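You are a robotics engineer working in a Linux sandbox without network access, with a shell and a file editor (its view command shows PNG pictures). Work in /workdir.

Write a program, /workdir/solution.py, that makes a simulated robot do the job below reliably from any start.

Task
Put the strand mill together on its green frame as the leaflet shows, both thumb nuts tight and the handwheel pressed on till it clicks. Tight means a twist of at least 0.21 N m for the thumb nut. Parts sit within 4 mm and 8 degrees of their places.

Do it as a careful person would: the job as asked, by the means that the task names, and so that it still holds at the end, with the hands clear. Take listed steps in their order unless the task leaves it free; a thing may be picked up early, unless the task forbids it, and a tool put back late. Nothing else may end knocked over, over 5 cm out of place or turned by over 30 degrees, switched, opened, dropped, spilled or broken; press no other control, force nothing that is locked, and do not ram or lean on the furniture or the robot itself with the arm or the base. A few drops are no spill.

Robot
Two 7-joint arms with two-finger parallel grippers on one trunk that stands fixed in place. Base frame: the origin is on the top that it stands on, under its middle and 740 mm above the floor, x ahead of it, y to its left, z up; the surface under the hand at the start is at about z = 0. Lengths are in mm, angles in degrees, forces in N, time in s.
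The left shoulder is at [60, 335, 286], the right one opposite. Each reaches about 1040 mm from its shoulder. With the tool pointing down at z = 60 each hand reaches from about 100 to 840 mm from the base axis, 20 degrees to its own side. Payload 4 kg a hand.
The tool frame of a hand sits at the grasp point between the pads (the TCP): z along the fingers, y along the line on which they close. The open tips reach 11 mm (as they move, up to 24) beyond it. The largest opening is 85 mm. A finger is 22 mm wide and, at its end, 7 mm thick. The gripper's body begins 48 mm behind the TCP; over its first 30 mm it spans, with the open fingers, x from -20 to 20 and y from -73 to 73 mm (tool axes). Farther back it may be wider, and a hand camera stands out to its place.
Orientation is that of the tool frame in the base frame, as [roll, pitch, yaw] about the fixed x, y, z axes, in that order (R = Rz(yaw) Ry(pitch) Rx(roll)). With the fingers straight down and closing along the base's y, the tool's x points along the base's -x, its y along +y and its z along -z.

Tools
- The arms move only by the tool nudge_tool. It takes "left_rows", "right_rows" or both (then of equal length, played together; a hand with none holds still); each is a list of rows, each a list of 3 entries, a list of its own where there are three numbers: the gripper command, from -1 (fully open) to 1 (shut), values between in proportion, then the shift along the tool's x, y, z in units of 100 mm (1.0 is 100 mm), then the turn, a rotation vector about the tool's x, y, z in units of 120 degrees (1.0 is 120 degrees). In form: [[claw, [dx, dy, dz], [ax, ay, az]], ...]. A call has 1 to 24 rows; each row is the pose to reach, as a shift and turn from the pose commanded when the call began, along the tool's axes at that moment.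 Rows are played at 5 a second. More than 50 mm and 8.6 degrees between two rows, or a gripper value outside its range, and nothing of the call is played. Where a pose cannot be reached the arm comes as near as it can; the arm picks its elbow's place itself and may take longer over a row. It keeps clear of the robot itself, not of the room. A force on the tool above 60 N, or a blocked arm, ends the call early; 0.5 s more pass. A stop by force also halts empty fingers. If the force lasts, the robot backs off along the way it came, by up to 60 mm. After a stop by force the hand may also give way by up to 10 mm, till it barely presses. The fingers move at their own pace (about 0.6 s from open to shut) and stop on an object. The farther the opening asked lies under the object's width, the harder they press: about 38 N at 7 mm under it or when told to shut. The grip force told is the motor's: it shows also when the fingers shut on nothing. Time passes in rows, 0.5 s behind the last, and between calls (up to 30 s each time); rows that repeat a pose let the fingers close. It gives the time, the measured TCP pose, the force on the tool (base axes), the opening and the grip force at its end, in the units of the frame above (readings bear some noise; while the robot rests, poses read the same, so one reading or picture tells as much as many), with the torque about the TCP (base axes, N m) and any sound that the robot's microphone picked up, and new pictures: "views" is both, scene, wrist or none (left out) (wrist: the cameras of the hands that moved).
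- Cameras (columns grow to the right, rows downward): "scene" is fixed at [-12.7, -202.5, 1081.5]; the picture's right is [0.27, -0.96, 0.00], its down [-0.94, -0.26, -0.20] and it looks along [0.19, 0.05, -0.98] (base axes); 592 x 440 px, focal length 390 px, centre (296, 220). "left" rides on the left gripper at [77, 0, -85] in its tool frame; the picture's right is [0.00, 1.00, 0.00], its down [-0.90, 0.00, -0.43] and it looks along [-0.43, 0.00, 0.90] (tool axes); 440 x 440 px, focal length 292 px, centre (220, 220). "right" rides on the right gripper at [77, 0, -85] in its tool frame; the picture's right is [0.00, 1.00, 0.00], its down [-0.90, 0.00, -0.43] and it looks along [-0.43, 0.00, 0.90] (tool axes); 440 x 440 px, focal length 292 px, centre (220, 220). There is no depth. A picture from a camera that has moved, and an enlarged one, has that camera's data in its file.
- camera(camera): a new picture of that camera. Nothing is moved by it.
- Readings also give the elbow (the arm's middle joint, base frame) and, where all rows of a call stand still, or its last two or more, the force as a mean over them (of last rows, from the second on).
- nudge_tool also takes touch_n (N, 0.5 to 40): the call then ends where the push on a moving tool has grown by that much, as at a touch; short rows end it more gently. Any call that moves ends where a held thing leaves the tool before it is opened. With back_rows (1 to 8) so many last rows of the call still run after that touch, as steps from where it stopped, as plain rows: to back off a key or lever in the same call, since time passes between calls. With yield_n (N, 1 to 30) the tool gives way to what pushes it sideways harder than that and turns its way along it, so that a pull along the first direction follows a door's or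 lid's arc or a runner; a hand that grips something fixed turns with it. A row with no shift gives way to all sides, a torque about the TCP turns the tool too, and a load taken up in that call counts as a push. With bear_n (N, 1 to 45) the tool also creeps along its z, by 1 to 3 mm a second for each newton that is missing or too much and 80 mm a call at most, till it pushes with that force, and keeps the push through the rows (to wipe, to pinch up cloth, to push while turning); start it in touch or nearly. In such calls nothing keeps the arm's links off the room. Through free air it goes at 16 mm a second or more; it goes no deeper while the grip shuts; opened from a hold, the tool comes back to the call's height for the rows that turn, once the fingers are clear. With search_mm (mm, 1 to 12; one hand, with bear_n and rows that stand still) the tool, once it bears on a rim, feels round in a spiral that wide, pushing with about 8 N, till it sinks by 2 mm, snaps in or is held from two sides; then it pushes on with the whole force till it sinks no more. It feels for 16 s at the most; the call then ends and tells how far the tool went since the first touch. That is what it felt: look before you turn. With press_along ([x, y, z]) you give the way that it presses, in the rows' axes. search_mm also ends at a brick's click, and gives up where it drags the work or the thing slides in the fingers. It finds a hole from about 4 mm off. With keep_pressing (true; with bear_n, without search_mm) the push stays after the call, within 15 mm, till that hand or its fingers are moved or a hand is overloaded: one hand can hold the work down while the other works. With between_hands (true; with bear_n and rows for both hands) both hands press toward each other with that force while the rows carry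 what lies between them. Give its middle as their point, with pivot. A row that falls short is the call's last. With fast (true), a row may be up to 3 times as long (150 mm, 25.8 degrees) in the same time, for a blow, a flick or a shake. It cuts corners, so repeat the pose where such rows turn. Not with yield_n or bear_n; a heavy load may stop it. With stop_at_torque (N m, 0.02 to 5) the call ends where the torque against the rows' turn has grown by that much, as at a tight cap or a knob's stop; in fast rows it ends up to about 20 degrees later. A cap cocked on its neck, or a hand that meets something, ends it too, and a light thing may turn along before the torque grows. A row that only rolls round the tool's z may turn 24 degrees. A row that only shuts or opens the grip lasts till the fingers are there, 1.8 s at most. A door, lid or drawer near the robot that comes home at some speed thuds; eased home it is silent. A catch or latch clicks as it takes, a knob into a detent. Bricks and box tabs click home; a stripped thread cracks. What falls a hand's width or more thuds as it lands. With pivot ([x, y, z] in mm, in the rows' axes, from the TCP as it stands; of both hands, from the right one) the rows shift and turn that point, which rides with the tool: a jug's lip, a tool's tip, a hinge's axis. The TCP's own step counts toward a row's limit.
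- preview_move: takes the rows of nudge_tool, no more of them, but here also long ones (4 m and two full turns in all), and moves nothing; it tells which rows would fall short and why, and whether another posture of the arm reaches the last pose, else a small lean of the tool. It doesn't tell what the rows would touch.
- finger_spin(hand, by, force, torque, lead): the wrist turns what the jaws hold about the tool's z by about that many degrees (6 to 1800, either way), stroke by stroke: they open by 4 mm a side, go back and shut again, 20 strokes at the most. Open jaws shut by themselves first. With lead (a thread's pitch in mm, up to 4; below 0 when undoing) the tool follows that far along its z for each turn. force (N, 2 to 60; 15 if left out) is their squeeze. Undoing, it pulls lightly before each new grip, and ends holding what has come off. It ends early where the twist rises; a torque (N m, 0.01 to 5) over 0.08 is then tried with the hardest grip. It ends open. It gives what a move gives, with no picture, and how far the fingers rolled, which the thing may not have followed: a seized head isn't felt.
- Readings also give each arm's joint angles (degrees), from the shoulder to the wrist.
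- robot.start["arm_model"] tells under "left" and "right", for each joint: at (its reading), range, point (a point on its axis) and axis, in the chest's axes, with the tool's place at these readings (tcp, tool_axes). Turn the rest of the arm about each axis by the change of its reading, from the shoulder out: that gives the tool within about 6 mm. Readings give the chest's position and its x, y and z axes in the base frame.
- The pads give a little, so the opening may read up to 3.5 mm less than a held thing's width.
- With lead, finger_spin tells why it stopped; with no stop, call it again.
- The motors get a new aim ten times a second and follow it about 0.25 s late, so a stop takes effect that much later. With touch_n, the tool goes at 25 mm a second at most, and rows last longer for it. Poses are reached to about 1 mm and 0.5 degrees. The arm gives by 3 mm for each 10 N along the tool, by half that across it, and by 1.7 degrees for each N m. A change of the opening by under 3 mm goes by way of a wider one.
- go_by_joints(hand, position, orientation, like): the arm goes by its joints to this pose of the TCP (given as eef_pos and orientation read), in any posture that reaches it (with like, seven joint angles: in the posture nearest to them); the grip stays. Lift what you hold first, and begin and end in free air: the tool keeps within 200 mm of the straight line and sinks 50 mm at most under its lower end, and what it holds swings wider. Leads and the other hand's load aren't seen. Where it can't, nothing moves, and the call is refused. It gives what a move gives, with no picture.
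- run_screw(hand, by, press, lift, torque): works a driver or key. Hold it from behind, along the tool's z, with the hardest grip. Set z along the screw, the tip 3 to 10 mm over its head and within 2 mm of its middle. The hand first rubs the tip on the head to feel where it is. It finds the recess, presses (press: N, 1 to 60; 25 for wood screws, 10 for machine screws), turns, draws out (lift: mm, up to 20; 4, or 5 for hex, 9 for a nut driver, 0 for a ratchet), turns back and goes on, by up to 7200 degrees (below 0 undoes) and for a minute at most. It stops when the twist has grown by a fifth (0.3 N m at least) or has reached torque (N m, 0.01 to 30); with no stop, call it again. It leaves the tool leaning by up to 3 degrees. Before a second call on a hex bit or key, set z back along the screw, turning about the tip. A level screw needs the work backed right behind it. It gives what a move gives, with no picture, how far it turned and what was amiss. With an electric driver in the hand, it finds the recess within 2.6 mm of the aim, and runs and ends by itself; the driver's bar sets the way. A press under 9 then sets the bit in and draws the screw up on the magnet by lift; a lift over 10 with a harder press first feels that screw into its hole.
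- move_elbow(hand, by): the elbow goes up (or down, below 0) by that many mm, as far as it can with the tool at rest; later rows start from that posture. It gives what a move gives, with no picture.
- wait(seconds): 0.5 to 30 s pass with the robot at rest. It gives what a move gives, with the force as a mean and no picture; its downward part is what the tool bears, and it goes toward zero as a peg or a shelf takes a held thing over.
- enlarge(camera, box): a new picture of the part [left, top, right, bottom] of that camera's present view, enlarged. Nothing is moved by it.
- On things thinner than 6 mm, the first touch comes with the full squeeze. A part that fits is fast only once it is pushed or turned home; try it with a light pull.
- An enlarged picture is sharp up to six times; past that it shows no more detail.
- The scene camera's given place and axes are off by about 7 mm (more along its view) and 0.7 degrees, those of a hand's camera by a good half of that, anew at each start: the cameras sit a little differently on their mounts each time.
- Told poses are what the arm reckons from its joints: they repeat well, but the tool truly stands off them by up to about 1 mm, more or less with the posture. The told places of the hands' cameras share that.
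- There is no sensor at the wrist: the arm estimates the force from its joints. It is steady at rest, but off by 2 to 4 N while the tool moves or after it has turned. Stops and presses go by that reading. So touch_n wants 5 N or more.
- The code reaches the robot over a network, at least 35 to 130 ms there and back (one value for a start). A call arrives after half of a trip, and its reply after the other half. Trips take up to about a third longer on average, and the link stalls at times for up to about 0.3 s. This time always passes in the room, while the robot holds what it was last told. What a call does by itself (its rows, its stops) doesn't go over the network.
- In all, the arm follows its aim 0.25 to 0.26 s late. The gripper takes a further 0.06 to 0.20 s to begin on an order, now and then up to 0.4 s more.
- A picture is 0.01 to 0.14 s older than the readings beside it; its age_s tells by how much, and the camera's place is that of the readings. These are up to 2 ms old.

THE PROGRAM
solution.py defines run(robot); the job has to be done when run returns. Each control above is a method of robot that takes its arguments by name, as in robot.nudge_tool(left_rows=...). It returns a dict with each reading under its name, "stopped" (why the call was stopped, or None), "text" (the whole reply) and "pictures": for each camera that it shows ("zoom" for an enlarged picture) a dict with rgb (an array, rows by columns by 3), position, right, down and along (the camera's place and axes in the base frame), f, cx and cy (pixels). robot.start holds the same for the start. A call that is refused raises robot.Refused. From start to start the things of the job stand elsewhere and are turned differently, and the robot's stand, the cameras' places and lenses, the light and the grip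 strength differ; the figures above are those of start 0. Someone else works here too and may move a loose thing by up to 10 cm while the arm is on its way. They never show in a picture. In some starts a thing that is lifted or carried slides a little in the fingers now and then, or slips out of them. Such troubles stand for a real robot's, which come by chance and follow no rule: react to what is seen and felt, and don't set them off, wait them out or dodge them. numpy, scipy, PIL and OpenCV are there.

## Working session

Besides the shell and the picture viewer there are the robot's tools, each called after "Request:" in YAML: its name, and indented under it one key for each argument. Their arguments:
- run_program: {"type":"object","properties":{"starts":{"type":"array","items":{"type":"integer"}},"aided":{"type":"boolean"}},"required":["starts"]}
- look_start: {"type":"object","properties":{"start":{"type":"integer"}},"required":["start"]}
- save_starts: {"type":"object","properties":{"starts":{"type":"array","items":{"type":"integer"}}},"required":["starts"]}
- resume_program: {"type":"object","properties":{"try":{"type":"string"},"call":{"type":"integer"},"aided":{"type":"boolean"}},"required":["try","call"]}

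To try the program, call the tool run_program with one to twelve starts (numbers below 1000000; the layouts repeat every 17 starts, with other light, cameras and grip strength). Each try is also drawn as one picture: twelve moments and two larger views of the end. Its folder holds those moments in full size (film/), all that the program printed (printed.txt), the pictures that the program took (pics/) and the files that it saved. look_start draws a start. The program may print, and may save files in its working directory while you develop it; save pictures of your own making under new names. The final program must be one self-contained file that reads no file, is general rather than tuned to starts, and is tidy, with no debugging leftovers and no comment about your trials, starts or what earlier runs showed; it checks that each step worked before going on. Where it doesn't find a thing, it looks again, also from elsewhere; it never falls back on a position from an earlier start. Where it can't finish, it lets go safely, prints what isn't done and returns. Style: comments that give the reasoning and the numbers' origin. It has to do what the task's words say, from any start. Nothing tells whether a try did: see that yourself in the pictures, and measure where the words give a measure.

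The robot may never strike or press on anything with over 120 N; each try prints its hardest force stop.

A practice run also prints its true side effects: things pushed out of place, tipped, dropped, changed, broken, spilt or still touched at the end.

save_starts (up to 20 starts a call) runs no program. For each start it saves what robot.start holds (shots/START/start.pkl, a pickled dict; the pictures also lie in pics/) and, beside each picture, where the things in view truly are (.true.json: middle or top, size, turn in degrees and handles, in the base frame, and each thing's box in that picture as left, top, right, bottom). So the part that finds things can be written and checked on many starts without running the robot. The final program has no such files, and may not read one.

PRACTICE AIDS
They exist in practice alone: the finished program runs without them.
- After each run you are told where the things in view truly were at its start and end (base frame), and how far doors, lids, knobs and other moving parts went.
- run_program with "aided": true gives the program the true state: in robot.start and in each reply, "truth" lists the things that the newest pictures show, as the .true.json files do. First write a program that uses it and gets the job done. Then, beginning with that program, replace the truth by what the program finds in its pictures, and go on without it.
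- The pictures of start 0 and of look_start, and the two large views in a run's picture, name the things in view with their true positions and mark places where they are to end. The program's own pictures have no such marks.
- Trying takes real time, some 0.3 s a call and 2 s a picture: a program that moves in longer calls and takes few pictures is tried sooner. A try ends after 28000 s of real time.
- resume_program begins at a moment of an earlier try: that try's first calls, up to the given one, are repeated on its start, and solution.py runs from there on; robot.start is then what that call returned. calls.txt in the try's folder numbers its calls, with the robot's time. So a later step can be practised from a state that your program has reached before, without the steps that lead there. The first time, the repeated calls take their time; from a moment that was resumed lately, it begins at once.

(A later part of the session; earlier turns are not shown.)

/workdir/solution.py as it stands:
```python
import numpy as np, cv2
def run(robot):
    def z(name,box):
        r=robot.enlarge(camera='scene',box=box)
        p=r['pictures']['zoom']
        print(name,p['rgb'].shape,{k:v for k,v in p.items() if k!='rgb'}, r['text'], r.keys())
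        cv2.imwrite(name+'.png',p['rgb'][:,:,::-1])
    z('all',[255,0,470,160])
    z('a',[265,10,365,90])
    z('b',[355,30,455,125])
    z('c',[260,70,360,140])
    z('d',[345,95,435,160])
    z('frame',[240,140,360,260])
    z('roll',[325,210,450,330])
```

Request:
run_program:
  starts: [6]
  aided: true

```text
start 6: the program ran to its end; ended at 1 s after 7 calls; force stops 0; side effects: none; picture: runs/002_start6/film.png
truly, at the start (base frame, mm): brass bearing block middle [416.0, 654.0, 8.0], turned 119.0 degrees; black spacer block middle [106.0, 519.0, 26.0], turned 57.0 degrees; brass bearing block middle [95.0, 600.0, 18.0], turned -50.0 degrees; brass bearing block middle [151.0, 303.0, 8.0], turned 126.0 degrees; black spacer block middle [202.0, 364.0, 23.0], turned -110.0 degrees; brass bearing block middle [172.0, 664.0, 18.0], turned -50.0 degrees; top plate middle [374.0, 335.0, 15.0], turned -96.0 degrees; silver grooved roller middle [145.0, 67.0, 32.0], turned 3.0 degrees; white grooved roller middle [212.0, 76.0, 32.0], turned -3.0 degrees; thumb nut middle [357.0, 522.0, 8.0], turned -42.0 degrees; thumb nut middle [453.0, 175.0, 8.0], turned -107.0 degrees; red handwheel middle [289.0, -13.0, 38.0], turned -180.0 degrees; roller board middle [220.0, 66.0, 17.0], turned -90.0 degrees; gold divider middle [327.0, -175.0, 22.0], turned -90.0 degrees; gold divider middle [291.0, -175.0, 22.0], turned -90.0 degrees; gold divider middle [255.0, -175.0, 22.0], turned -90.0 degrees
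truly, at the end (base frame, mm): brass bearing block middle [416.0, 654.0, 8.0], turned 119.0 degrees; black spacer block middle [106.0, 519.0, 26.0], turned 57.0 degrees; brass bearing block middle [95.0, 600.0, 18.0], turned -50.0 degrees; brass bearing block middle [151.0, 303.0, 8.0], turned 126.0 degrees; black spacer block middle [202.0, 364.0, 23.0], turned -110.0 degrees; brass bearing block middle [172.0, 664.0, 18.0], turned -50.0 degrees; top plate middle [374.0, 335.0, 15.0], turned -96.0 degrees; silver grooved roller middle [145.0, 67.0, 32.0], turned 3.0 degrees; white grooved roller middle [212.0, 76.0, 32.0], turned -3.0 degrees; thumb nut middle [357.0, 522.0, 8.0], turned -42.0 degrees; thumb nut middle [453.0, 175.0, 8.0], turned -107.0 degrees; red handwheel middle [289.0, -13.0, 38.0], turned -180.0 degrees; roller board middle [220.0, 66.0, 17.0], turned -90.0 degrees; gold divider middle [327.0, -175.0, 22.0], turned -90.0 degrees; gold divider middle [291.0, -175.0, 22.0], turned -90.0 degrees; gold divider middle [255.0, -175.0, 22.0], turned -90.0 degrees
s own dict_keys(['stopped', 'text', '2.75 times; it has an f, cx and cy of its own', 'truth', 'pictures'])
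a (440, 592, 3) {'position': array([-103.9,  177.7, 1386.4]), 'right': array([ 0.3913, -0.9202,  0.    ]), 'down': array([-0.884 , -0.376 , -0.2777]), 'along': array([ 0.2556,  0.1087, -0.9607]), 'f': 3324.4, 'cx': 191.5, 'cy': 1155.0, 'age_s': 0.114} 5.50 times; it has an f, cx and cy of its own dict_keys(['stopped', 'text', '5.50 times; it has an f, cx and cy of its own', 'truth', 'pictures'])
b (440, 592, 3) {'position': array([-103.9,  177.7, 1386.4]), 'right': array([ 0.3913, -0.9202,  0.    ]), 'down': array([-0.884 , -0.376 , -0.2777]), 'along': array([ 0.2556,  0.1087, -0.9607]), 'f': 2799.5, 'cx': -208.8, 'cy': 880.0, 'age_s': 0.137} 4.63 times; it has an f, cx and cy of its own dict_keys(['stopped', 'text', '4.63 times; it has an f, cx and cy of its own', 'truth', 'pictures'])
c (440, 592, 3) {'position': array([-103.9,  177.7, 1386.4]), 'right': array([ 0.3913, -0.9202,  0.    ]), 'down': array([-0.884 , -0.376 , -0.2777]), 'along': array([ 0.2556,  0.1087, -0.9607]), 'f': 3578.3, 'cx': 213.1, 'cy': 900.8, 'age_s': 0.14} 5.92 times; it has an f, cx and cy of its own dict_keys(['stopped', 'text', '5.92 times; it has an f, cx and cy of its own', 'truth', 'pictures'])
d (440, 592, 3) {'position': array([-103.9,  177.7, 1386.4]), 'right': array([ 0.3913, -0.9202,  0.    ]), 'down': array([-0.884 , -0.376 , -0.2777]), 'along': array([ 0.2556,  0.1087, -0.9607]), 'f': 3975.9, 'cx': -322.3, 'cy': 828.4, 'age_s': 0.12} 6.58 times; it has an f, cx and cy of its own dict_keys(['stopped', 'text', '6.58 times; it has an f, cx and cy of its own', 'truth', 'pictures'])
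frame (440, 592, 3) {'position': array([-103.9,  177.7, 1386.4]), 'right': array([ 0.3913, -0.9202,  0.    ]), 'down': array([-0.884 , -0.376 , -0.2777]), 'along': array([ 0.2556,  0.1087, -0.9607]), 'f': 2216.3, 'cx': 281.3, 'cy': 293.3, 'age_s': 0.11} 3.67 times; it has an f, cx and cy of its own dict_keys(['stopped', 'text', '3.67 times; it has an f, cx and cy of its own', 'truth', 'pictures'])
roll (440, 592, 3) {'position': array([-103.9,  177.7, 1386.4]), 'right': array([ 0.3913, -0.9202,  0.    ]), 'down': array([-0.884 , -0.376 , -0.2777]), 'along': array([ 0.2556,  0.1087, -0.9607]), 'f': 2216.3, 'cx': -39.5, 'cy': 36.7, 'age_s': 0.11} 3.67 times; it has an f, cx and cy of its own dict_keys(['stopped', 'text', '3.67 times; it has an f, cx and cy of its own', 'truth', 'pictures'])
```

```bash
cd /workdir; ls -R runs/002_start6 | head -60; cat runs/002_start6/calls.txt; cat > mont.py <<'E'
import sys,cv2,numpy as np
# usage: mont.py out cols scale files...
out,cols,scale=sys.argv[1],int(sys.argv[2]),float(sys.argv[3])
ims=[]
for f in sys.argv[4:]:
    im=cv2.imread(f)
    if scale!=1: im=cv2.resize(im,None,fx=scale,fy=scale,interpolation=cv2.INTER_AREA if scale<1 else cv2.INTER_CUBIC)
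    cv2.putText(im,f.split('/')[-1][:-4],(3,12),0,0.4,(0,0,0),3);cv2.putText(im,f.split('/')[-1][:-4],(3,12),0,0.4,(0,255,255),1)
    ims.append(im)
h=max(i.shape[0] for i in ims);w=max(i.shape[1] for i in ims)
rows=(len(ims)+cols-1)//cols
M=np.zeros((rows*h,cols*w,3),np.uint8)
for k,i in enumerate(ims): M[k//cols*h:k//cols*h+i.shape[0],k%cols*w:k%cols*w+i.shape[1]]=i
cv2.imwrite(out,M)
E
d=runs/002_start6; f=$(dirname $(find $d -name a.png)); python3 mont.py tmp/m.png 2 1.3 $f/a.png $f/b.png $f/c.png $f/d.png; python3 mont.py tmp/n.png 2 1.3 $f/frame.png $f/roll.png
```

```text
runs/002_start6:
a.png
all.png
b.png
c.png
calls.txt
d.png
film
film.png
frame.png
pics
printed.txt
roll.png
solution.py

runs/002_start6/film:
00_0s.png
01_0s.png
02_0s.png
03_0s.png
04_0s.png
05_0s.png
06_1s.png
07_1s.png
08_1s.png
09_1s.png
10_1s.png
11_1s.png

runs/002_start6/pics:
000_left.json
000_left.png
000_right.json
000_right.png
000_scene.json
000_scene.png
001_zoom.json
001_zoom.png
002_zoom.json
002_zoom.png
003_zoom.json
003_zoom.png
004_zoom.json
004_zoom.png
005_zoom.json
005_zoom.png
006_zoom.json
006_zoom.png
007_zoom.json
007_zoom.png
1 0.1 s enlarge
2 0.1 s enlarge
3 0.2 s enlarge
4 0.4 s enlarge
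5 0.5 s enlarge
6 0.6 s enlarge
7 0.7 s enlarge
```

View /workdir/tmp/m.png

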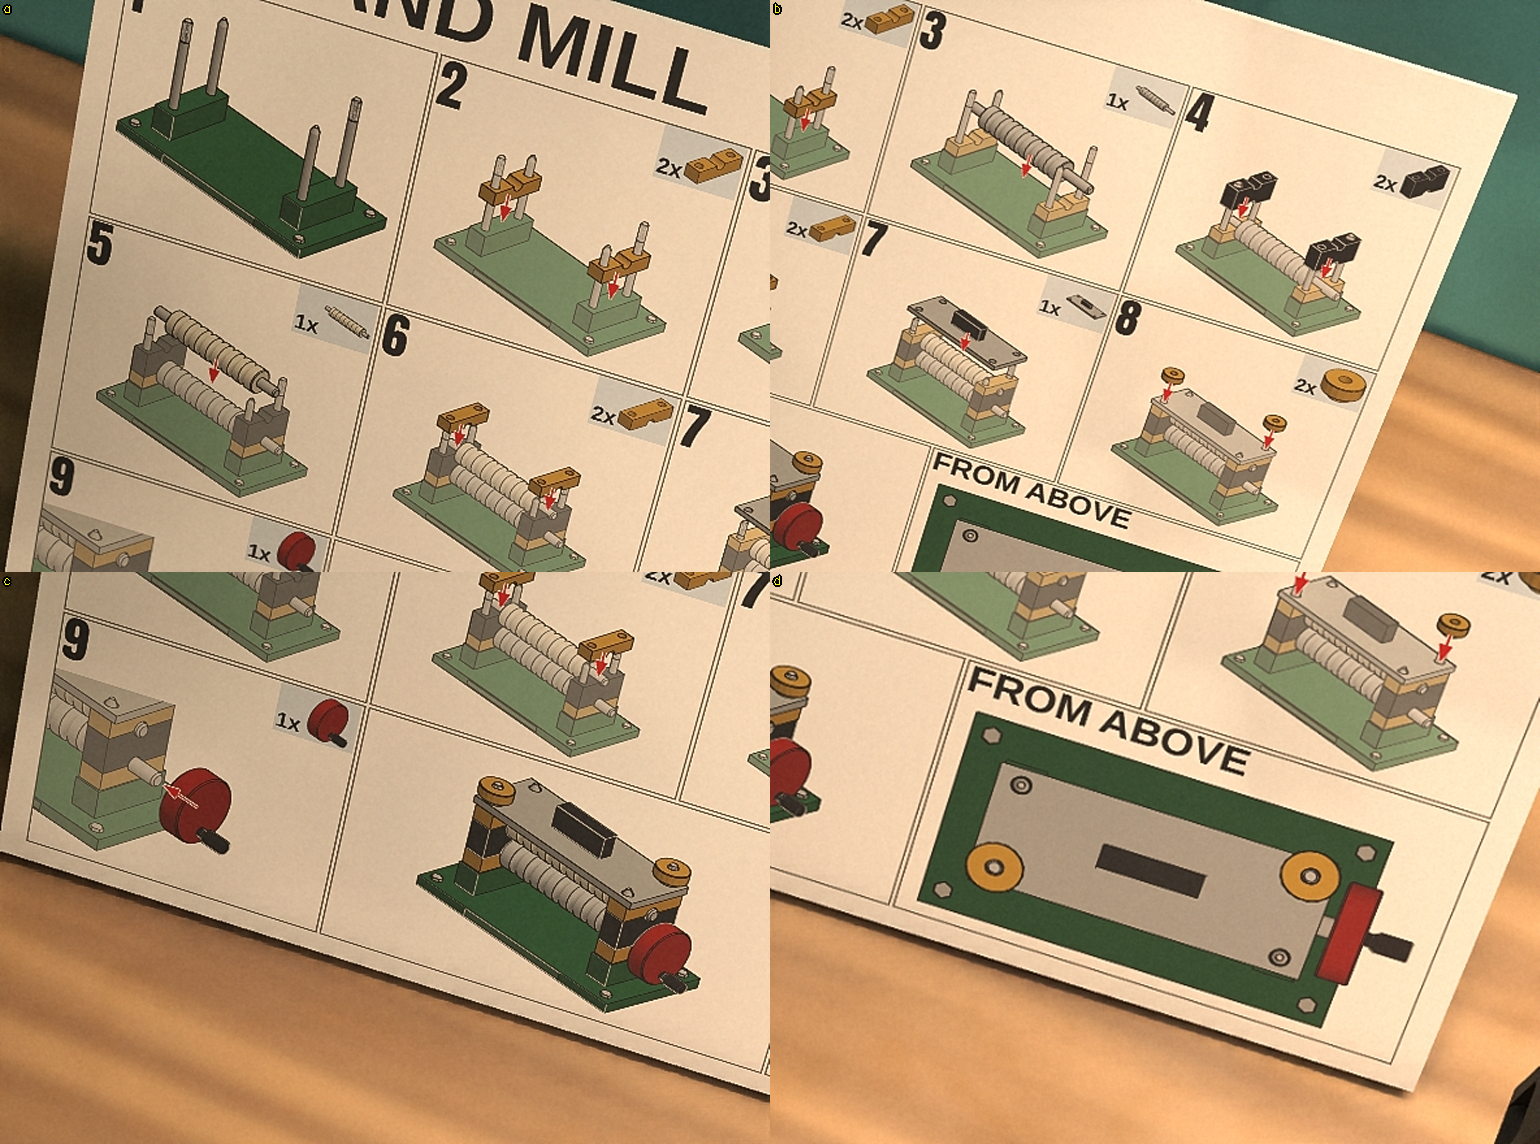

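View /workdir/tmp/n.png

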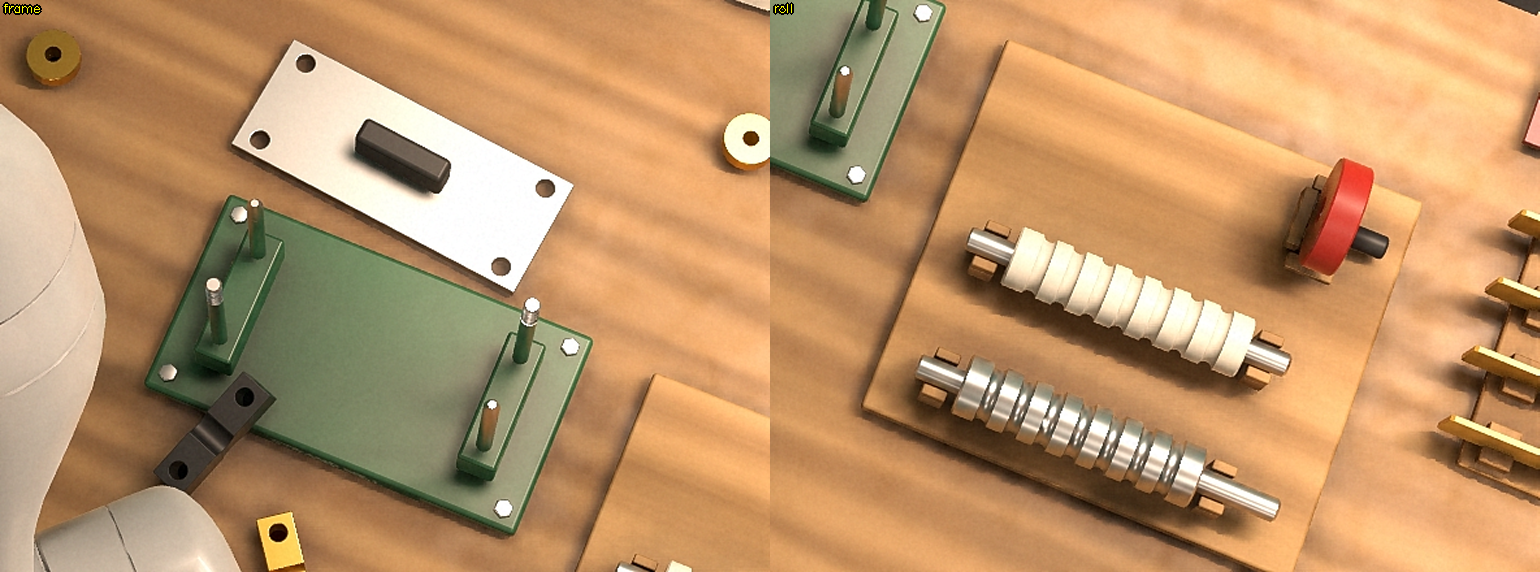

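```bash
cd /workdir; mkdir -p dev; cat > dev/base0.py <<'E'
import numpy as np, cv2, pickle
from scipy.spatial.transform import Rotation as Rot
def T_of(p,R):
    T=np.eye(4);T[:3,:3]=R;T[:3,3]=p;return T
def down(yaw=0,pitch=0,roll=0):
    # yaw 0: camera on the robot's side. pitch>0 tilts about tool y
    return Rot.from_euler('z',yaw,degrees=True).as_matrix()@np.diag([-1.,1,-1])@Rot.from_euler('YX',[pitch,roll],degrees=True).as_matrix()
class Bot:
    def __init__(s,robot):
        s.r=robot;s.st=dict(robot.start);s.log=[]
    def upd(s,r):
        s.st.update(r);return r
    def pose(s,h):
        return T_of(s.st[h+'_eef_pos'],Rot.from_euler('xyz',s.st[h+'_orientation'],degrees=True).as_matrix())
    def rows(s,h,p,R,claw,step=40,ang=8):
        T=s.pose(h);d=T[:3,:3].T@(np.array(p)-T[:3,3]);rv=Rot.from_matrix(T[:3,:3].T@R).as_rotvec(degrees=True)
        n=int(max(1,np.ceil(np.linalg.norm(d)/step),np.ceil(np.linalg.norm(rv)/ang)))
        return [[claw,list(d*k/n/100),list(rv*k/n/120)] for k in range(1,n+1)]
    def move(s,h,p,R,claw=-1,step=40,**kw):
        while True:
            rows=s.rows(h,p,R,claw,step)
            r=s.upd(s.r.nudge_tool(**{h+'_rows':rows[:24]},**kw))
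            if len(rows)<=24 or r['stopped']: break
        T=s.pose(h)
        print('move',h,np.round(p,1),'err',np.round(T[:3,3]-p,2),np.round(Rot.from_matrix(T[:3,:3].T@R).as_rotvec(degrees=True),2),r['stopped'],s.st[h+'_joint angles'],s.st[h+'_wrist_force'])
        return r
    def shot(s,h,name,box=None):
        r=s.r.camera(camera=h) if box is None else s.r.enlarge(camera=h,box=box)
        p=r['pictures'][h if box is None else 'zoom']
        s.log.append(dict(p,name=name,hand=h,tool=s.pose(h) if h!='scene' else None,truth=r.get('truth'),q=s.st.get(h+'_joint angles')))
        return p
    def zoom(s,h,name,pt,k):
        T=s.pose(h);q=T[:3,:3].T@(np.array(pt)-T[:3,3])-[77,0,-85]
        f=s.r.start['pictures'][h]['f']
        z=q@[-.4316,0,.902];u=220+f*q[1]/z;v=220+f*(q@[-.902,0,-.4316])/z
        w=220/k;u=np.clip(u,w,440-w);v=np.clip(v,w,440-w)
        return s.shot(h,name,[int(u-w),int(v-w),int(u+w),int(v+w)])
    def save(s):
        pickle.dump(s.log,open('log.pkl','wb'))
def cam_at(target,dist,yaw,tilt):
    # camera looks at target from dist; tilt = camera axis from vertical
    R=down(yaw,25.57-tilt)
    a=R@np.array([-.4316,0,.902])
    return np.array(target)-a*dist-R@np.array([77,0,-85.]),R
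E
cat dev/base0.py - > solution.py <<'E'
def run(robot):
    b=Bot(robot)
    print([m for m in dir(robot) if not m.startswith('_')])
    F=[235,25,50]
    r=b.move('right',[300,-330,350],down())
    print(r['text']);print(r.keys())
    for i,(yaw,tilt,d) in enumerate([(0,0,330),(0,35,300),(-45,20,300),(-90,35,300),(-90,0,330),(-135,25,300),(-170,10,300)]):
        p,R=cam_at(F,d,yaw,tilt)
        b.move('left',p,R)
        b.shot('left','f%d'%i)
        b.zoom('left','fz%d'%i,F,1.8)
    for nm,P in [('brass',[431,277,8]),('brassup',[325,322,18]),('black',[230,193,26])]:
      for i,(yaw,tilt,d) in enumerate([(-90,5,200),(-150,45,200)]):
        p,R=cam_at(P,d,yaw,tilt)
        b.move('left',p+[0,0,60],R);b.move('left',p,R)
        b.zoom('left',nm+'%d'%i,P,3)
    b.move('left',[350,330,300],down(-90))
    for h,P in [('left',[-7,213,16]),('left',[78,99,8]),('left',[-7,-236,8]),('right',[-7,213,16]),('right',[18,115,8]),('right',[0,0,200]),('right',[60,0,20])]:
        for yaw in (0,90,-90):
            rows=b.rows(h,np.array(P)+[0,0,200],down(yaw),-1,1e4,1e4)+b.rows(h,P,down(yaw),-1,1e4,1e4)
            r=robot.preview_move(**{h+'_rows':rows})
            print(h,P,yaw,r['text'])
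    print(r.keys())
    for nm,P in [('nut',[404,-170,8]),('wheel',[334,-302,38]),('plate',[347,27,15])]:
      for i,(yaw,tilt,d) in enumerate([(90,5,230),(150,45,230)] if nm!='plate' else [(90,5,330),(90,35,330)]):
        p,R=cam_at(P,d,yaw,tilt)
        b.move('right',p+[0,0,60],R);b.move('right',p,R)
        b.zoom('right',nm+'%d'%i,P,{'nut':6,'wheel':3.5,'plate':2.5}[nm])
    b.save()
E
```

```text
(no output)
```

Request:
run_program:
  starts: [4]
  aided: true

```text
start 4: the program ran to its end; ended at 50 s after 80 calls; force stops 0; side effects: none; picture: runs/003_start4/film.png
truly, at the start (base frame, mm): brass bearing block middle [78.0, 99.0, 8.0], turned 166.0 degrees; black spacer block middle [-7.0, 213.0, 16.0], turned 83.0 degrees; brass bearing block middle [225.0, 321.0, 18.0], turned -89.0 degrees; brass bearing block middle [431.0, 277.0, 8.0], turned 174.0 degrees; black spacer block middle [230.0, 193.0, 26.0], turned -12.0 degrees; brass bearing block middle [325.0, 322.0, 18.0], turned -89.0 degrees; top plate middle [347.0, 27.0, 15.0], turned -89.0 degrees; silver grooved roller middle [190.0, -224.0, 32.0], turned 4.0 degrees; white grooved roller middle [257.0, -214.0, 32.0], turned -3.0 degrees; thumb nut middle [404.0, -170.0, 8.0], turned 118.0 degrees; thumb nut middle [109.0, -21.0, 8.0], turned -127.0 degrees; red handwheel middle [334.0, -302.0, 38.0], turned -179.0 degrees; mill leaflet middle [555.0, -89.0, 133.0], turned -93.0 degrees; block board middle [275.0, 251.0, 5.0], turned -89.0 degrees; roller board middle [265.0, -224.0, 17.0], turned -89.0 degrees
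truly, at the end (base frame, mm): brass bearing block middle [78.0, 99.0, 8.0], turned 166.0 degrees; black spacer block middle [-7.0, 213.0, 16.0], turned 83.0 degrees; brass bearing block middle [225.0, 321.0, 18.0], turned -89.0 degrees; brass bearing block middle [431.0, 277.0, 8.0], turned 174.0 degrees; black spacer block middle [230.0, 193.0, 26.0], turned -12.0 degrees; brass bearing block middle [325.0, 322.0, 18.0], turned -89.0 degrees; top plate middle [347.0, 27.0, 15.0], turned -89.0 degrees; silver grooved roller middle [190.0, -224.0, 32.0], turned 4.0 degrees; white grooved roller middle [257.0, -214.0, 32.0], turned -3.0 degrees; thumb nut middle [404.0, -170.0, 8.0], turned 118.0 degrees; thumb nut middle [109.0, -21.0, 8.0], turned -127.0 degrees; red handwheel middle [334.0, -302.0, 38.0], turned -179.0 degrees; block board middle [275.0, 251.0, 5.0], turned -89.0 degrees; mill leaflet middle [555.0, -89.0, 133.0], turned -93.0 degrees; roller board middle [265.0, -224.0, 17.0], turned -89.0 degrees
0 right hand would fall short: row 2 (row 2: the arm would meet the robot's body; short by 194.0 mm and 0.0 degrees; no clear posture reaches the last pose from here; it does with the tool turned by [-30.0, 0.0, 0.0] degrees about the base axes)
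right [60, 0, 20] 90 right hand would fall short: row 2 (row 2: the arm would meet the robot's body; short by 169.0 mm and 0.0 degrees; no clear posture reaches the last pose from here)
right [60, 0, 20] -90 right hand would fall short: row 2 (row 2: the arm would meet the robot's body; short by 169.0 mm and 0.0 degrees; no clear posture reaches the last pose from here)
dict_keys(['stopped', 'text', 'right hand would fall short', 'truth', 'pictures'])
move right [ 404.  -147.8  190.5] err [0.7  0.62 0.52] [ 0.07  0.07 -0.19] None [174.9, -62.9, 87.0, 98.9, 61.2, 109.1, 175.4] [0.5, -2.6, -2.2]
move right [ 404.  -147.8  130.5] err [ 0.1  -0.28 -0.18] [-0.04 -0.23  0.09] None [175.6, -68.3, 91.3, 103.5, 66.3, 104.5, 172.2] [1.0, -0.3, -0.6]
move right [ 457.5 -200.9  176.1] err [-47.67  45.77 -39.48] [  0.09 -31.51 -53.22] None [172.9, -80.4, 74.3, 105.8, 72.9, 117.5, 175.2] [0.7, -0.7, -3.6]
move right [ 457.5 -200.9  116.1] err [-48.77  45.77  20.32] [ -0.19 -31.18 -53.16] None [172.7, -80.4, 74.1, 106.1, 72.7, 117.2, 175.1] [1.2, 0.2, -1.9]
move right [ 334.  -279.8  220.5] err [ 0.3  -0.18 -0.38] [-0.37 -0.03  0.19] None [153.8, -59.8, 69.9, 120.0, 51.1, 110.7, 170.3] [0.8, 0.6, -3.5]
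move right [ 334.  -279.8  160.5] err [0.2  0.02 0.12] [ 0.36 -0.43  0.37] None [156.3, -65.5, 76.8, 125.3, 57.3, 106.3, 166.3] [1.3, -1.9, -1.7]
move right [ 387.5 -332.9  206.1] err [-43.87  42.77 -36.98] [  0.71 -29.02 -49.3 ] None [152.7, -77.0, 61.7, 124.9, 57.7, 117.4, 175.6] [0.4, -1.0, -0.7]
move right [ 387.5 -332.9  146.1] err [-44.07  42.87  23.22] [  0.84 -29.3  -49.33] None [152.8, -76.9, 61.9, 124.9, 57.6, 117.4, 175.4] [0.8, -0.6, -2.5]
move right [347.   40.5 297.1] err [  -3.   -166.56  -62.99] [-0.1   4.07  6.04] None [175.3, -55.9, 81.7, 102.4, 51.9, 105.9, 175.3] [0.9, -1.4, -2.3]
move right [347.   40.5 237.1] err [  -3.   -166.16   -3.09] [-0.1   4.17  6.05] None [175.4, -55.9, 81.7, 102.4, 51.9, 105.9, 175.3] [0.7, -1.4, -3.2]
move right [347.  -72.4 274.1] err [ 0.3  -0.11  0.53] [-0.37  0.07 -0.39] None [162.3, -57.3, 66.2, 105.8, 53.3, 91.0, 171.0] [1.1, -3.1, -2.1]
move right [347.  -72.4 214.1] err [ 0.1   0.29 -0.67] [0.32 0.07 0.1 ] None [163.0, -62.0, 71.4, 112.7, 58.7, 85.2, 168.4] [1.3, -1.7, -0.8]
```

```bash
cd /workdir; head -c 9000 runs/003_start4/printed.txt | cut -c1-260; ls runs/003_start4/pics | grep png | tr '\n' ' '; cat > dump.py <<'E'
import pickle,sys,cv2,os
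L=pickle.load(open(sys.argv[1]+'/log.pkl','rb'))
os.makedirs('tmp/d',exist_ok=True)
for p in L: cv2.imwrite('tmp/d/%s.png'%p['name'],p['rgb'][:,:,::-1])
E
python3 dump.py runs/003_start4; cd tmp/d; python3 ../../mont.py ../m.png 4 1 fz?.png f1.png;  python3 ../../mont.py ../n.png 4 1 brass*.png black*.png nut?.png wheel?.png plate?.png
```

```text
['Refused', 'start']
move right [ 300 -330  350] err [ 0.1 -0.6 -0.1] [ 0.1 -0.   0.2] None [21.2, -10.8, 17.2, 107.7, 3.1, 82.7, 175.5] [0.6, 0.5, -0.5]
clock: 2.7
left_eef_pos: [395.7, 234.5, 354.6]
left_orientation: [-180.0, 0.1, -179.9]
left_wrist_force: [0.5, 0.1, 0.7]
left_torque: [-0.08, 0.03, 0.05]
left_grip_width: 85.2
left_finger_force: 0.1
left_joint angles: [133.0, -36.4, 74.5, 94.0, 35.1, 95.8, 122.0]
left_elbow: [234.0, 502.1, 628.0]
right_eef_pos: [300.1, -330.6, 349.9]
right_orientation: [179.9, 0.0, -179.8]
right_wrist_force: [0.6, 0.5, -0.5]
right_torque: [-0.02, 0.05, 0.02]
right_grip_width: 85.2
right_finger_force: 0.1
right_joint angles: [21.2, -10.8, 17.2, 107.7, 3.1, 82.7, 175.5]
right_elbow: [-9.8, -362.8, 698.9]
right joints allow a turn about the tool's z of: [360.0, 0.0]
chest position: [-0.0, -0.0, 285.8]
chest axes: [[1.0, 0.0, 0.0], [0.0, 1.0, 0.0], [0.0, 0.0, 1.0]]
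dict_keys(['stopped', 'text', 'clock', 'left_eef_pos', 'left_orientation', 'left_wrist_force', 'left_torque', 'left_grip_width', 'left_finger_force', 'left_joint angles', 'left_elbow', 'right_eef_pos', 'right_orientation', 'right_wrist_force', 'right_torque', 
move left [267.8  25.  270.1] err [3.33 4.8  2.43] [-0.    0.67  0.  ] None [175.5, -51.1, 90.7, 91.1, 26.3, 90.7, 94.2] [0.2, 0.1, -0.9]
move left [152.8  25.  224.5] err [80.78  2.7  33.01] [ -0.4  -22.43   0.38] None [175.4, -39.6, 91.4, 103.0, 27.2, 78.3, 89.6] [1.0, -0.1, -0.2]
move left [210.8  49.2 239.8] err [ 20.6  -18.7   15.78] [-7.28 -6.42 40.17] None [175.5, -37.7, 93.2, 103.6, 25.7, 77.3, 95.8] [-0.2, 0.7, -0.4]
move left [235.  107.2 224.5] err [-0.2   0.52 -0.39] [-0.02  0.47 -0.1 ] None [160.9, -55.9, 58.8, 127.9, 49.8, 80.9, 151.3] [1.0, -1.2, 0.8]
move left [235.   -7.8 270.1] err [  1.4   68.57 -26.97] [ 0.   21.27 -0.  ] None [175.6, -30.2, 92.2, 111.2, 31.9, 74.9, 175.4] [1.1, 0.4, 0.3]
move left [270.8  60.8 236.1] err [-22.1    3.4    5.09] [-0.68 -1.5  29.39] None [175.1, -46.1, 76.8, 112.5, 44.7, 85.5, 175.5] [0.8, -1.1, 1.4]
move left [235.7  25.1 242.9] err [12.87 39.87 -0.98] [-9.75 11.91 62.98] None [175.1, -46.1, 76.6, 112.6, 44.8, 85.7, 176.0] [0.5, -1.4, 0.9]
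move left [431.  252.2 160.6] err [-12.6  -11.51   4.31] [ 0.37  1.17 -0.75] None [161.7, -74.3, 74.9, 109.7, 68.5, 117.6, 175.3] [0.8, -1.5, 0.8]
move left [431.  252.2 100.6] err [ 0.1  -0.51  0.01] [-0.    0.07 -0.  ] None [160.9, -80.6, 81.4, 111.9, 76.5, 114.7, 175.6] [1.2, -1.2, 1.4]
move left [466.1 297.3 154.9] err [-35.7  -45.46 -53.97] [ -0.11 -35.68  60.25] None [160.8, -82.5, 79.0, 112.7, 77.3, 116.9, 175.5] [1.2, -1.8, 0.8]
move left [466.1 297.3  94.9] err [-36.9  -45.36   5.93] [ -0.11 -35.68  60.25] None [160.8, -82.5, 79.0, 112.9, 77.2, 116.9, 175.3] [1.7, -1.6, 1.2]
move left [325.  297.2 170.6] err [ 0.9  -0.21  0.41] [ 0.54  0.07 -0.37] None [152.3, -63.1, 74.1, 127.7, 55.4, 105.3, 167.6] [2.1, -1.2, -0.1]
move left [325.  297.2 110.6] err [-1.    0.39 -0.39] [-0.81 -0.23  0.28] None [155.0, -69.7, 82.6, 131.7, 63.2, 101.6, 162.8] [1.2, -0.8, 1.6]
move left [360.1 342.3 164.9] err [-28.   -34.56 -41.37] [ -0.59 -27.58  47.13] None [150.3, -84.3, 62.5, 131.7, 61.6, 117.3, 175.3] [0.6, -0.3, -0.4]
move left [360.1 342.3 104.9] err [-28.9  -34.56  18.63] [ -0.67 -27.73  46.64] None [150.5, -84.2, 62.5, 131.9, 61.5, 117.3, 175.3] [1.6, -0.2, -0.9]
move left [230.  168.2 178.6] err [ 7.6   9.99 -2.59] [-0.06  0.87 -0.94] None [175.6, -39.3, 94.5, 125.0, 40.5, 80.0, 166.2] [0.8, -0.4, 0.0]
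move left [230.  168.2 118.6] err [ 8.8   9.39 55.41] [-0.06  1.37 -0.95] None [175.2, -39.5, 94.4, 125.3, 41.0, 79.5, 166.1] [1.9, 0.0, -0.1]
move left [265.1 213.3 172.9] err [-10.1  -11.86   0.13] [  0.23 -11.07  19.53] None [169.4, -89.4, 40.1, 130.5, 47.2, 117.4, 175.7] [1.4, -1.3, 2.4]
move left [265.1 213.3 112.9] err [-10.8  -12.06  58.63] [  0.1  -11.25  19.56] None [169.5, -89.4, 40.4, 130.8, 47.3, 117.2, 175.4] [2.3, -1.2, 3.0]
move left [350 330 300] err [-66.4 -86.5 -86. ] [ -4.48   3.6  -26.82] None [157.4, -81.7, 39.7, 125.9, 44.6, 117.3, 175.3] [3.1, -0.8, 0.5]
left [-7, 213, 16] 0 left hand would fall short: row 1, 2 (row 1: the arm would meet the robot's body; short by 257.0 mm and 102.0 degrees; no clear posture reaches the last pose from here; it does with the tool turned by [30.0, 0.0, 0.0] degrees about the bas
left [-7, 213, 16] 90 left hand would fall short: row 1, 2 (row 1: joint 6, 7 at its end (1 is at the shoulder); short by 285.0 mm and 151.0 degrees; no clear posture reaches the last pose from here; it does with the tool turned by [0.0, -30.0, 0.0] degrees ab
left [-7, 213, 16] -90 left hand would fall short: row 1, 2 (row 1: the arm would meet the robot's body; short by 256.0 mm and 24.0 degrees; no clear posture reaches the last pose from here; it does with the tool turned by [30.0, 0.0, 0.0] degrees about the ba
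left [78, 99, 8] 0 left hand would fall short: row 2 (row 2: joint 4 at its end (1 is at the shoulder); short by 45.0 mm and 0.0 degrees; another posture of the arm reaches the last pose)
left [78, 99, 8] 90 left hand would fall short: row 1, 2 (row 1: joint 6, 7 at its end (1 is at the shoulder); short by 244.0 mm and 151.0 degrees; another posture of the arm reaches the last pose)
left [78, 99, 8] -90 left hand would fall short: row 1, 2 (row 1: the arm would meet the robot's body; short by 194.0 mm and 21.0 degrees; another posture of the arm reaches the last pose)
left [-7, -236, 8] 0 left hand would fall short: row 1, 2 (row 1: joint 1 at its end (1 is at the shoulder); short by 328.0 mm and 69.0 degrees; another posture of the arm reaches the last pose)
left [-7, -236, 8] 90 left hand would fall short: row 1, 2 (row 1: joint 6, 7 at its end (1 is at the shoulder); short by 497.0 mm and 137.0 degrees; no clear posture reaches the last pose from here; it does with the tool turned by [0.0, -15.0, 0.0] degrees ab
left [-7, -236, 8] -90 left hand would fall short: row 1, 2 (row 1: joint 1, 7 at its end (1 is at the shoulder); short by 340.0 mm and 17.0 degrees; another posture of the arm reaches the last pose)
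right [-7, 213, 16] 0 every row is in reach
right [-7, 213, 16] 90 every row is in reach
right [-7, 213, 16] -90 right hand would fall short: row 2 (row 2: the arm would meet the other arm; short by 165.0 mm and 0.0 degrees; no clear posture reaches the last pose from here; it does with the tool turned by [11.0, 11.0, 0.0] degrees about the base a
right [18, 115, 8] 0 right hand would fall short: row 2 (row 2: the arm would meet the robot's body; short by 9.0 mm and 0.0 degrees; no clear posture reaches the last pose from here; it does with the tool turned by [-15.0, 0.0, 0.0] degrees about the base axe
right [18, 115, 8] 90 every row is in reach
right [18, 115, 8] -90 every row is in reach
right [0, 0, 200] 0 right hand would fall short: row 1, 2 (row 1: the arm would meet the robot's body; short by 22.0 mm and 0.0 degrees; no clear posture reaches the last pose from here; it does with the tool turned by [-30.0, 0.0, 0.0] degrees about the base 
right [0, 0, 200] 90 right hand would fall short: row 1, 2 (row 1: the arm would meet the robot's body; short by 11.0 mm and 2.0 degrees; no clear posture reaches the last pose from here)
right [0, 0, 200] -90 right hand would fall short: row 1, 2 (row 1: the arm would meet the robot's body; short by 13.0 mm and 3.0 degrees; no clear posture reaches the last pose from here)
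right [60, 0, 20] 0 right hand would fall short: row 2 (row 2: the arm would meet the robot's body; short by 194.0 mm and 0.0 degrees; no clear posture reaches the last pose from here; it does with the tool turned by [-30.0, 0.0, 0.0] degrees about the base ax
right [60, 0, 20] 90 right hand would fall short: row 2 (row 2: the arm would meet the robot's body; short by 169.0 mm and 0.0 degrees; no clear posture reaches the last pose from here)
right [60, 0, 20] -90 right hand would fall short: row 2 (row 2: the arm would meet the robot's body; short by 169.0 mm and 0.0 degrees; no clear posture reaches the last pose from here)
dict_keys(['stopped', 'text', 'right hand would fall short', 'truth', 'pictures'])
move right [ 404.  -147.8  190.5] err [0.7  0.62 0.52] [ 0.07  0.07 -0.19] None [174.9, -62.9, 87.0, 98.9, 61.2, 109.1, 175.4] [0.5, -2.6, -2.2]
move right [ 404.  -147.8  130.5] err [ 0.1  -0.28 -0.18] [-0.04 -0.23  0.09] None [175.6, -68.3, 91.3, 103.5, 66.3, 104.5, 172.2] [1.0, -0.3, -0.6]
move right [ 457.5 -200.9  176.1] err [-47.67  45.77 -39.48] [  0.09 -31.51 -53.22] None [172.9, -80.4, 74.3, 105.8, 72.9, 117.5, 175.2] [0.7, -0.7, -3.6]
move right [ 457.5 -200.9  116.1] err [-48.77  45.77  20.32] [ -0.19 -31.18 -53.16] None [172.7, -80.4, 74.1, 106.1, 72.7, 117.2, 175.1] [1.2, 0.2, 
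000_left.png 000_right.png 000_scene.png 003_left.png 004_zoom.png 007_left.png 008_zoom.png 010_left.png 011_zoom.png 013_left.png 015_zoom.png 017_left.png 018_zoom.png 020_left.png 021_zoom.png 023_left.png 024_zoom.png 028_zoom.png 031_zoom.png 035_zoom.png 038_zoom.png 042_zoom.png 045_zoom.png 072_zoom.png 075_zoom.png 078_zoom.png 082_zoom.png 085_zoom.png 089_zoom.png 
```

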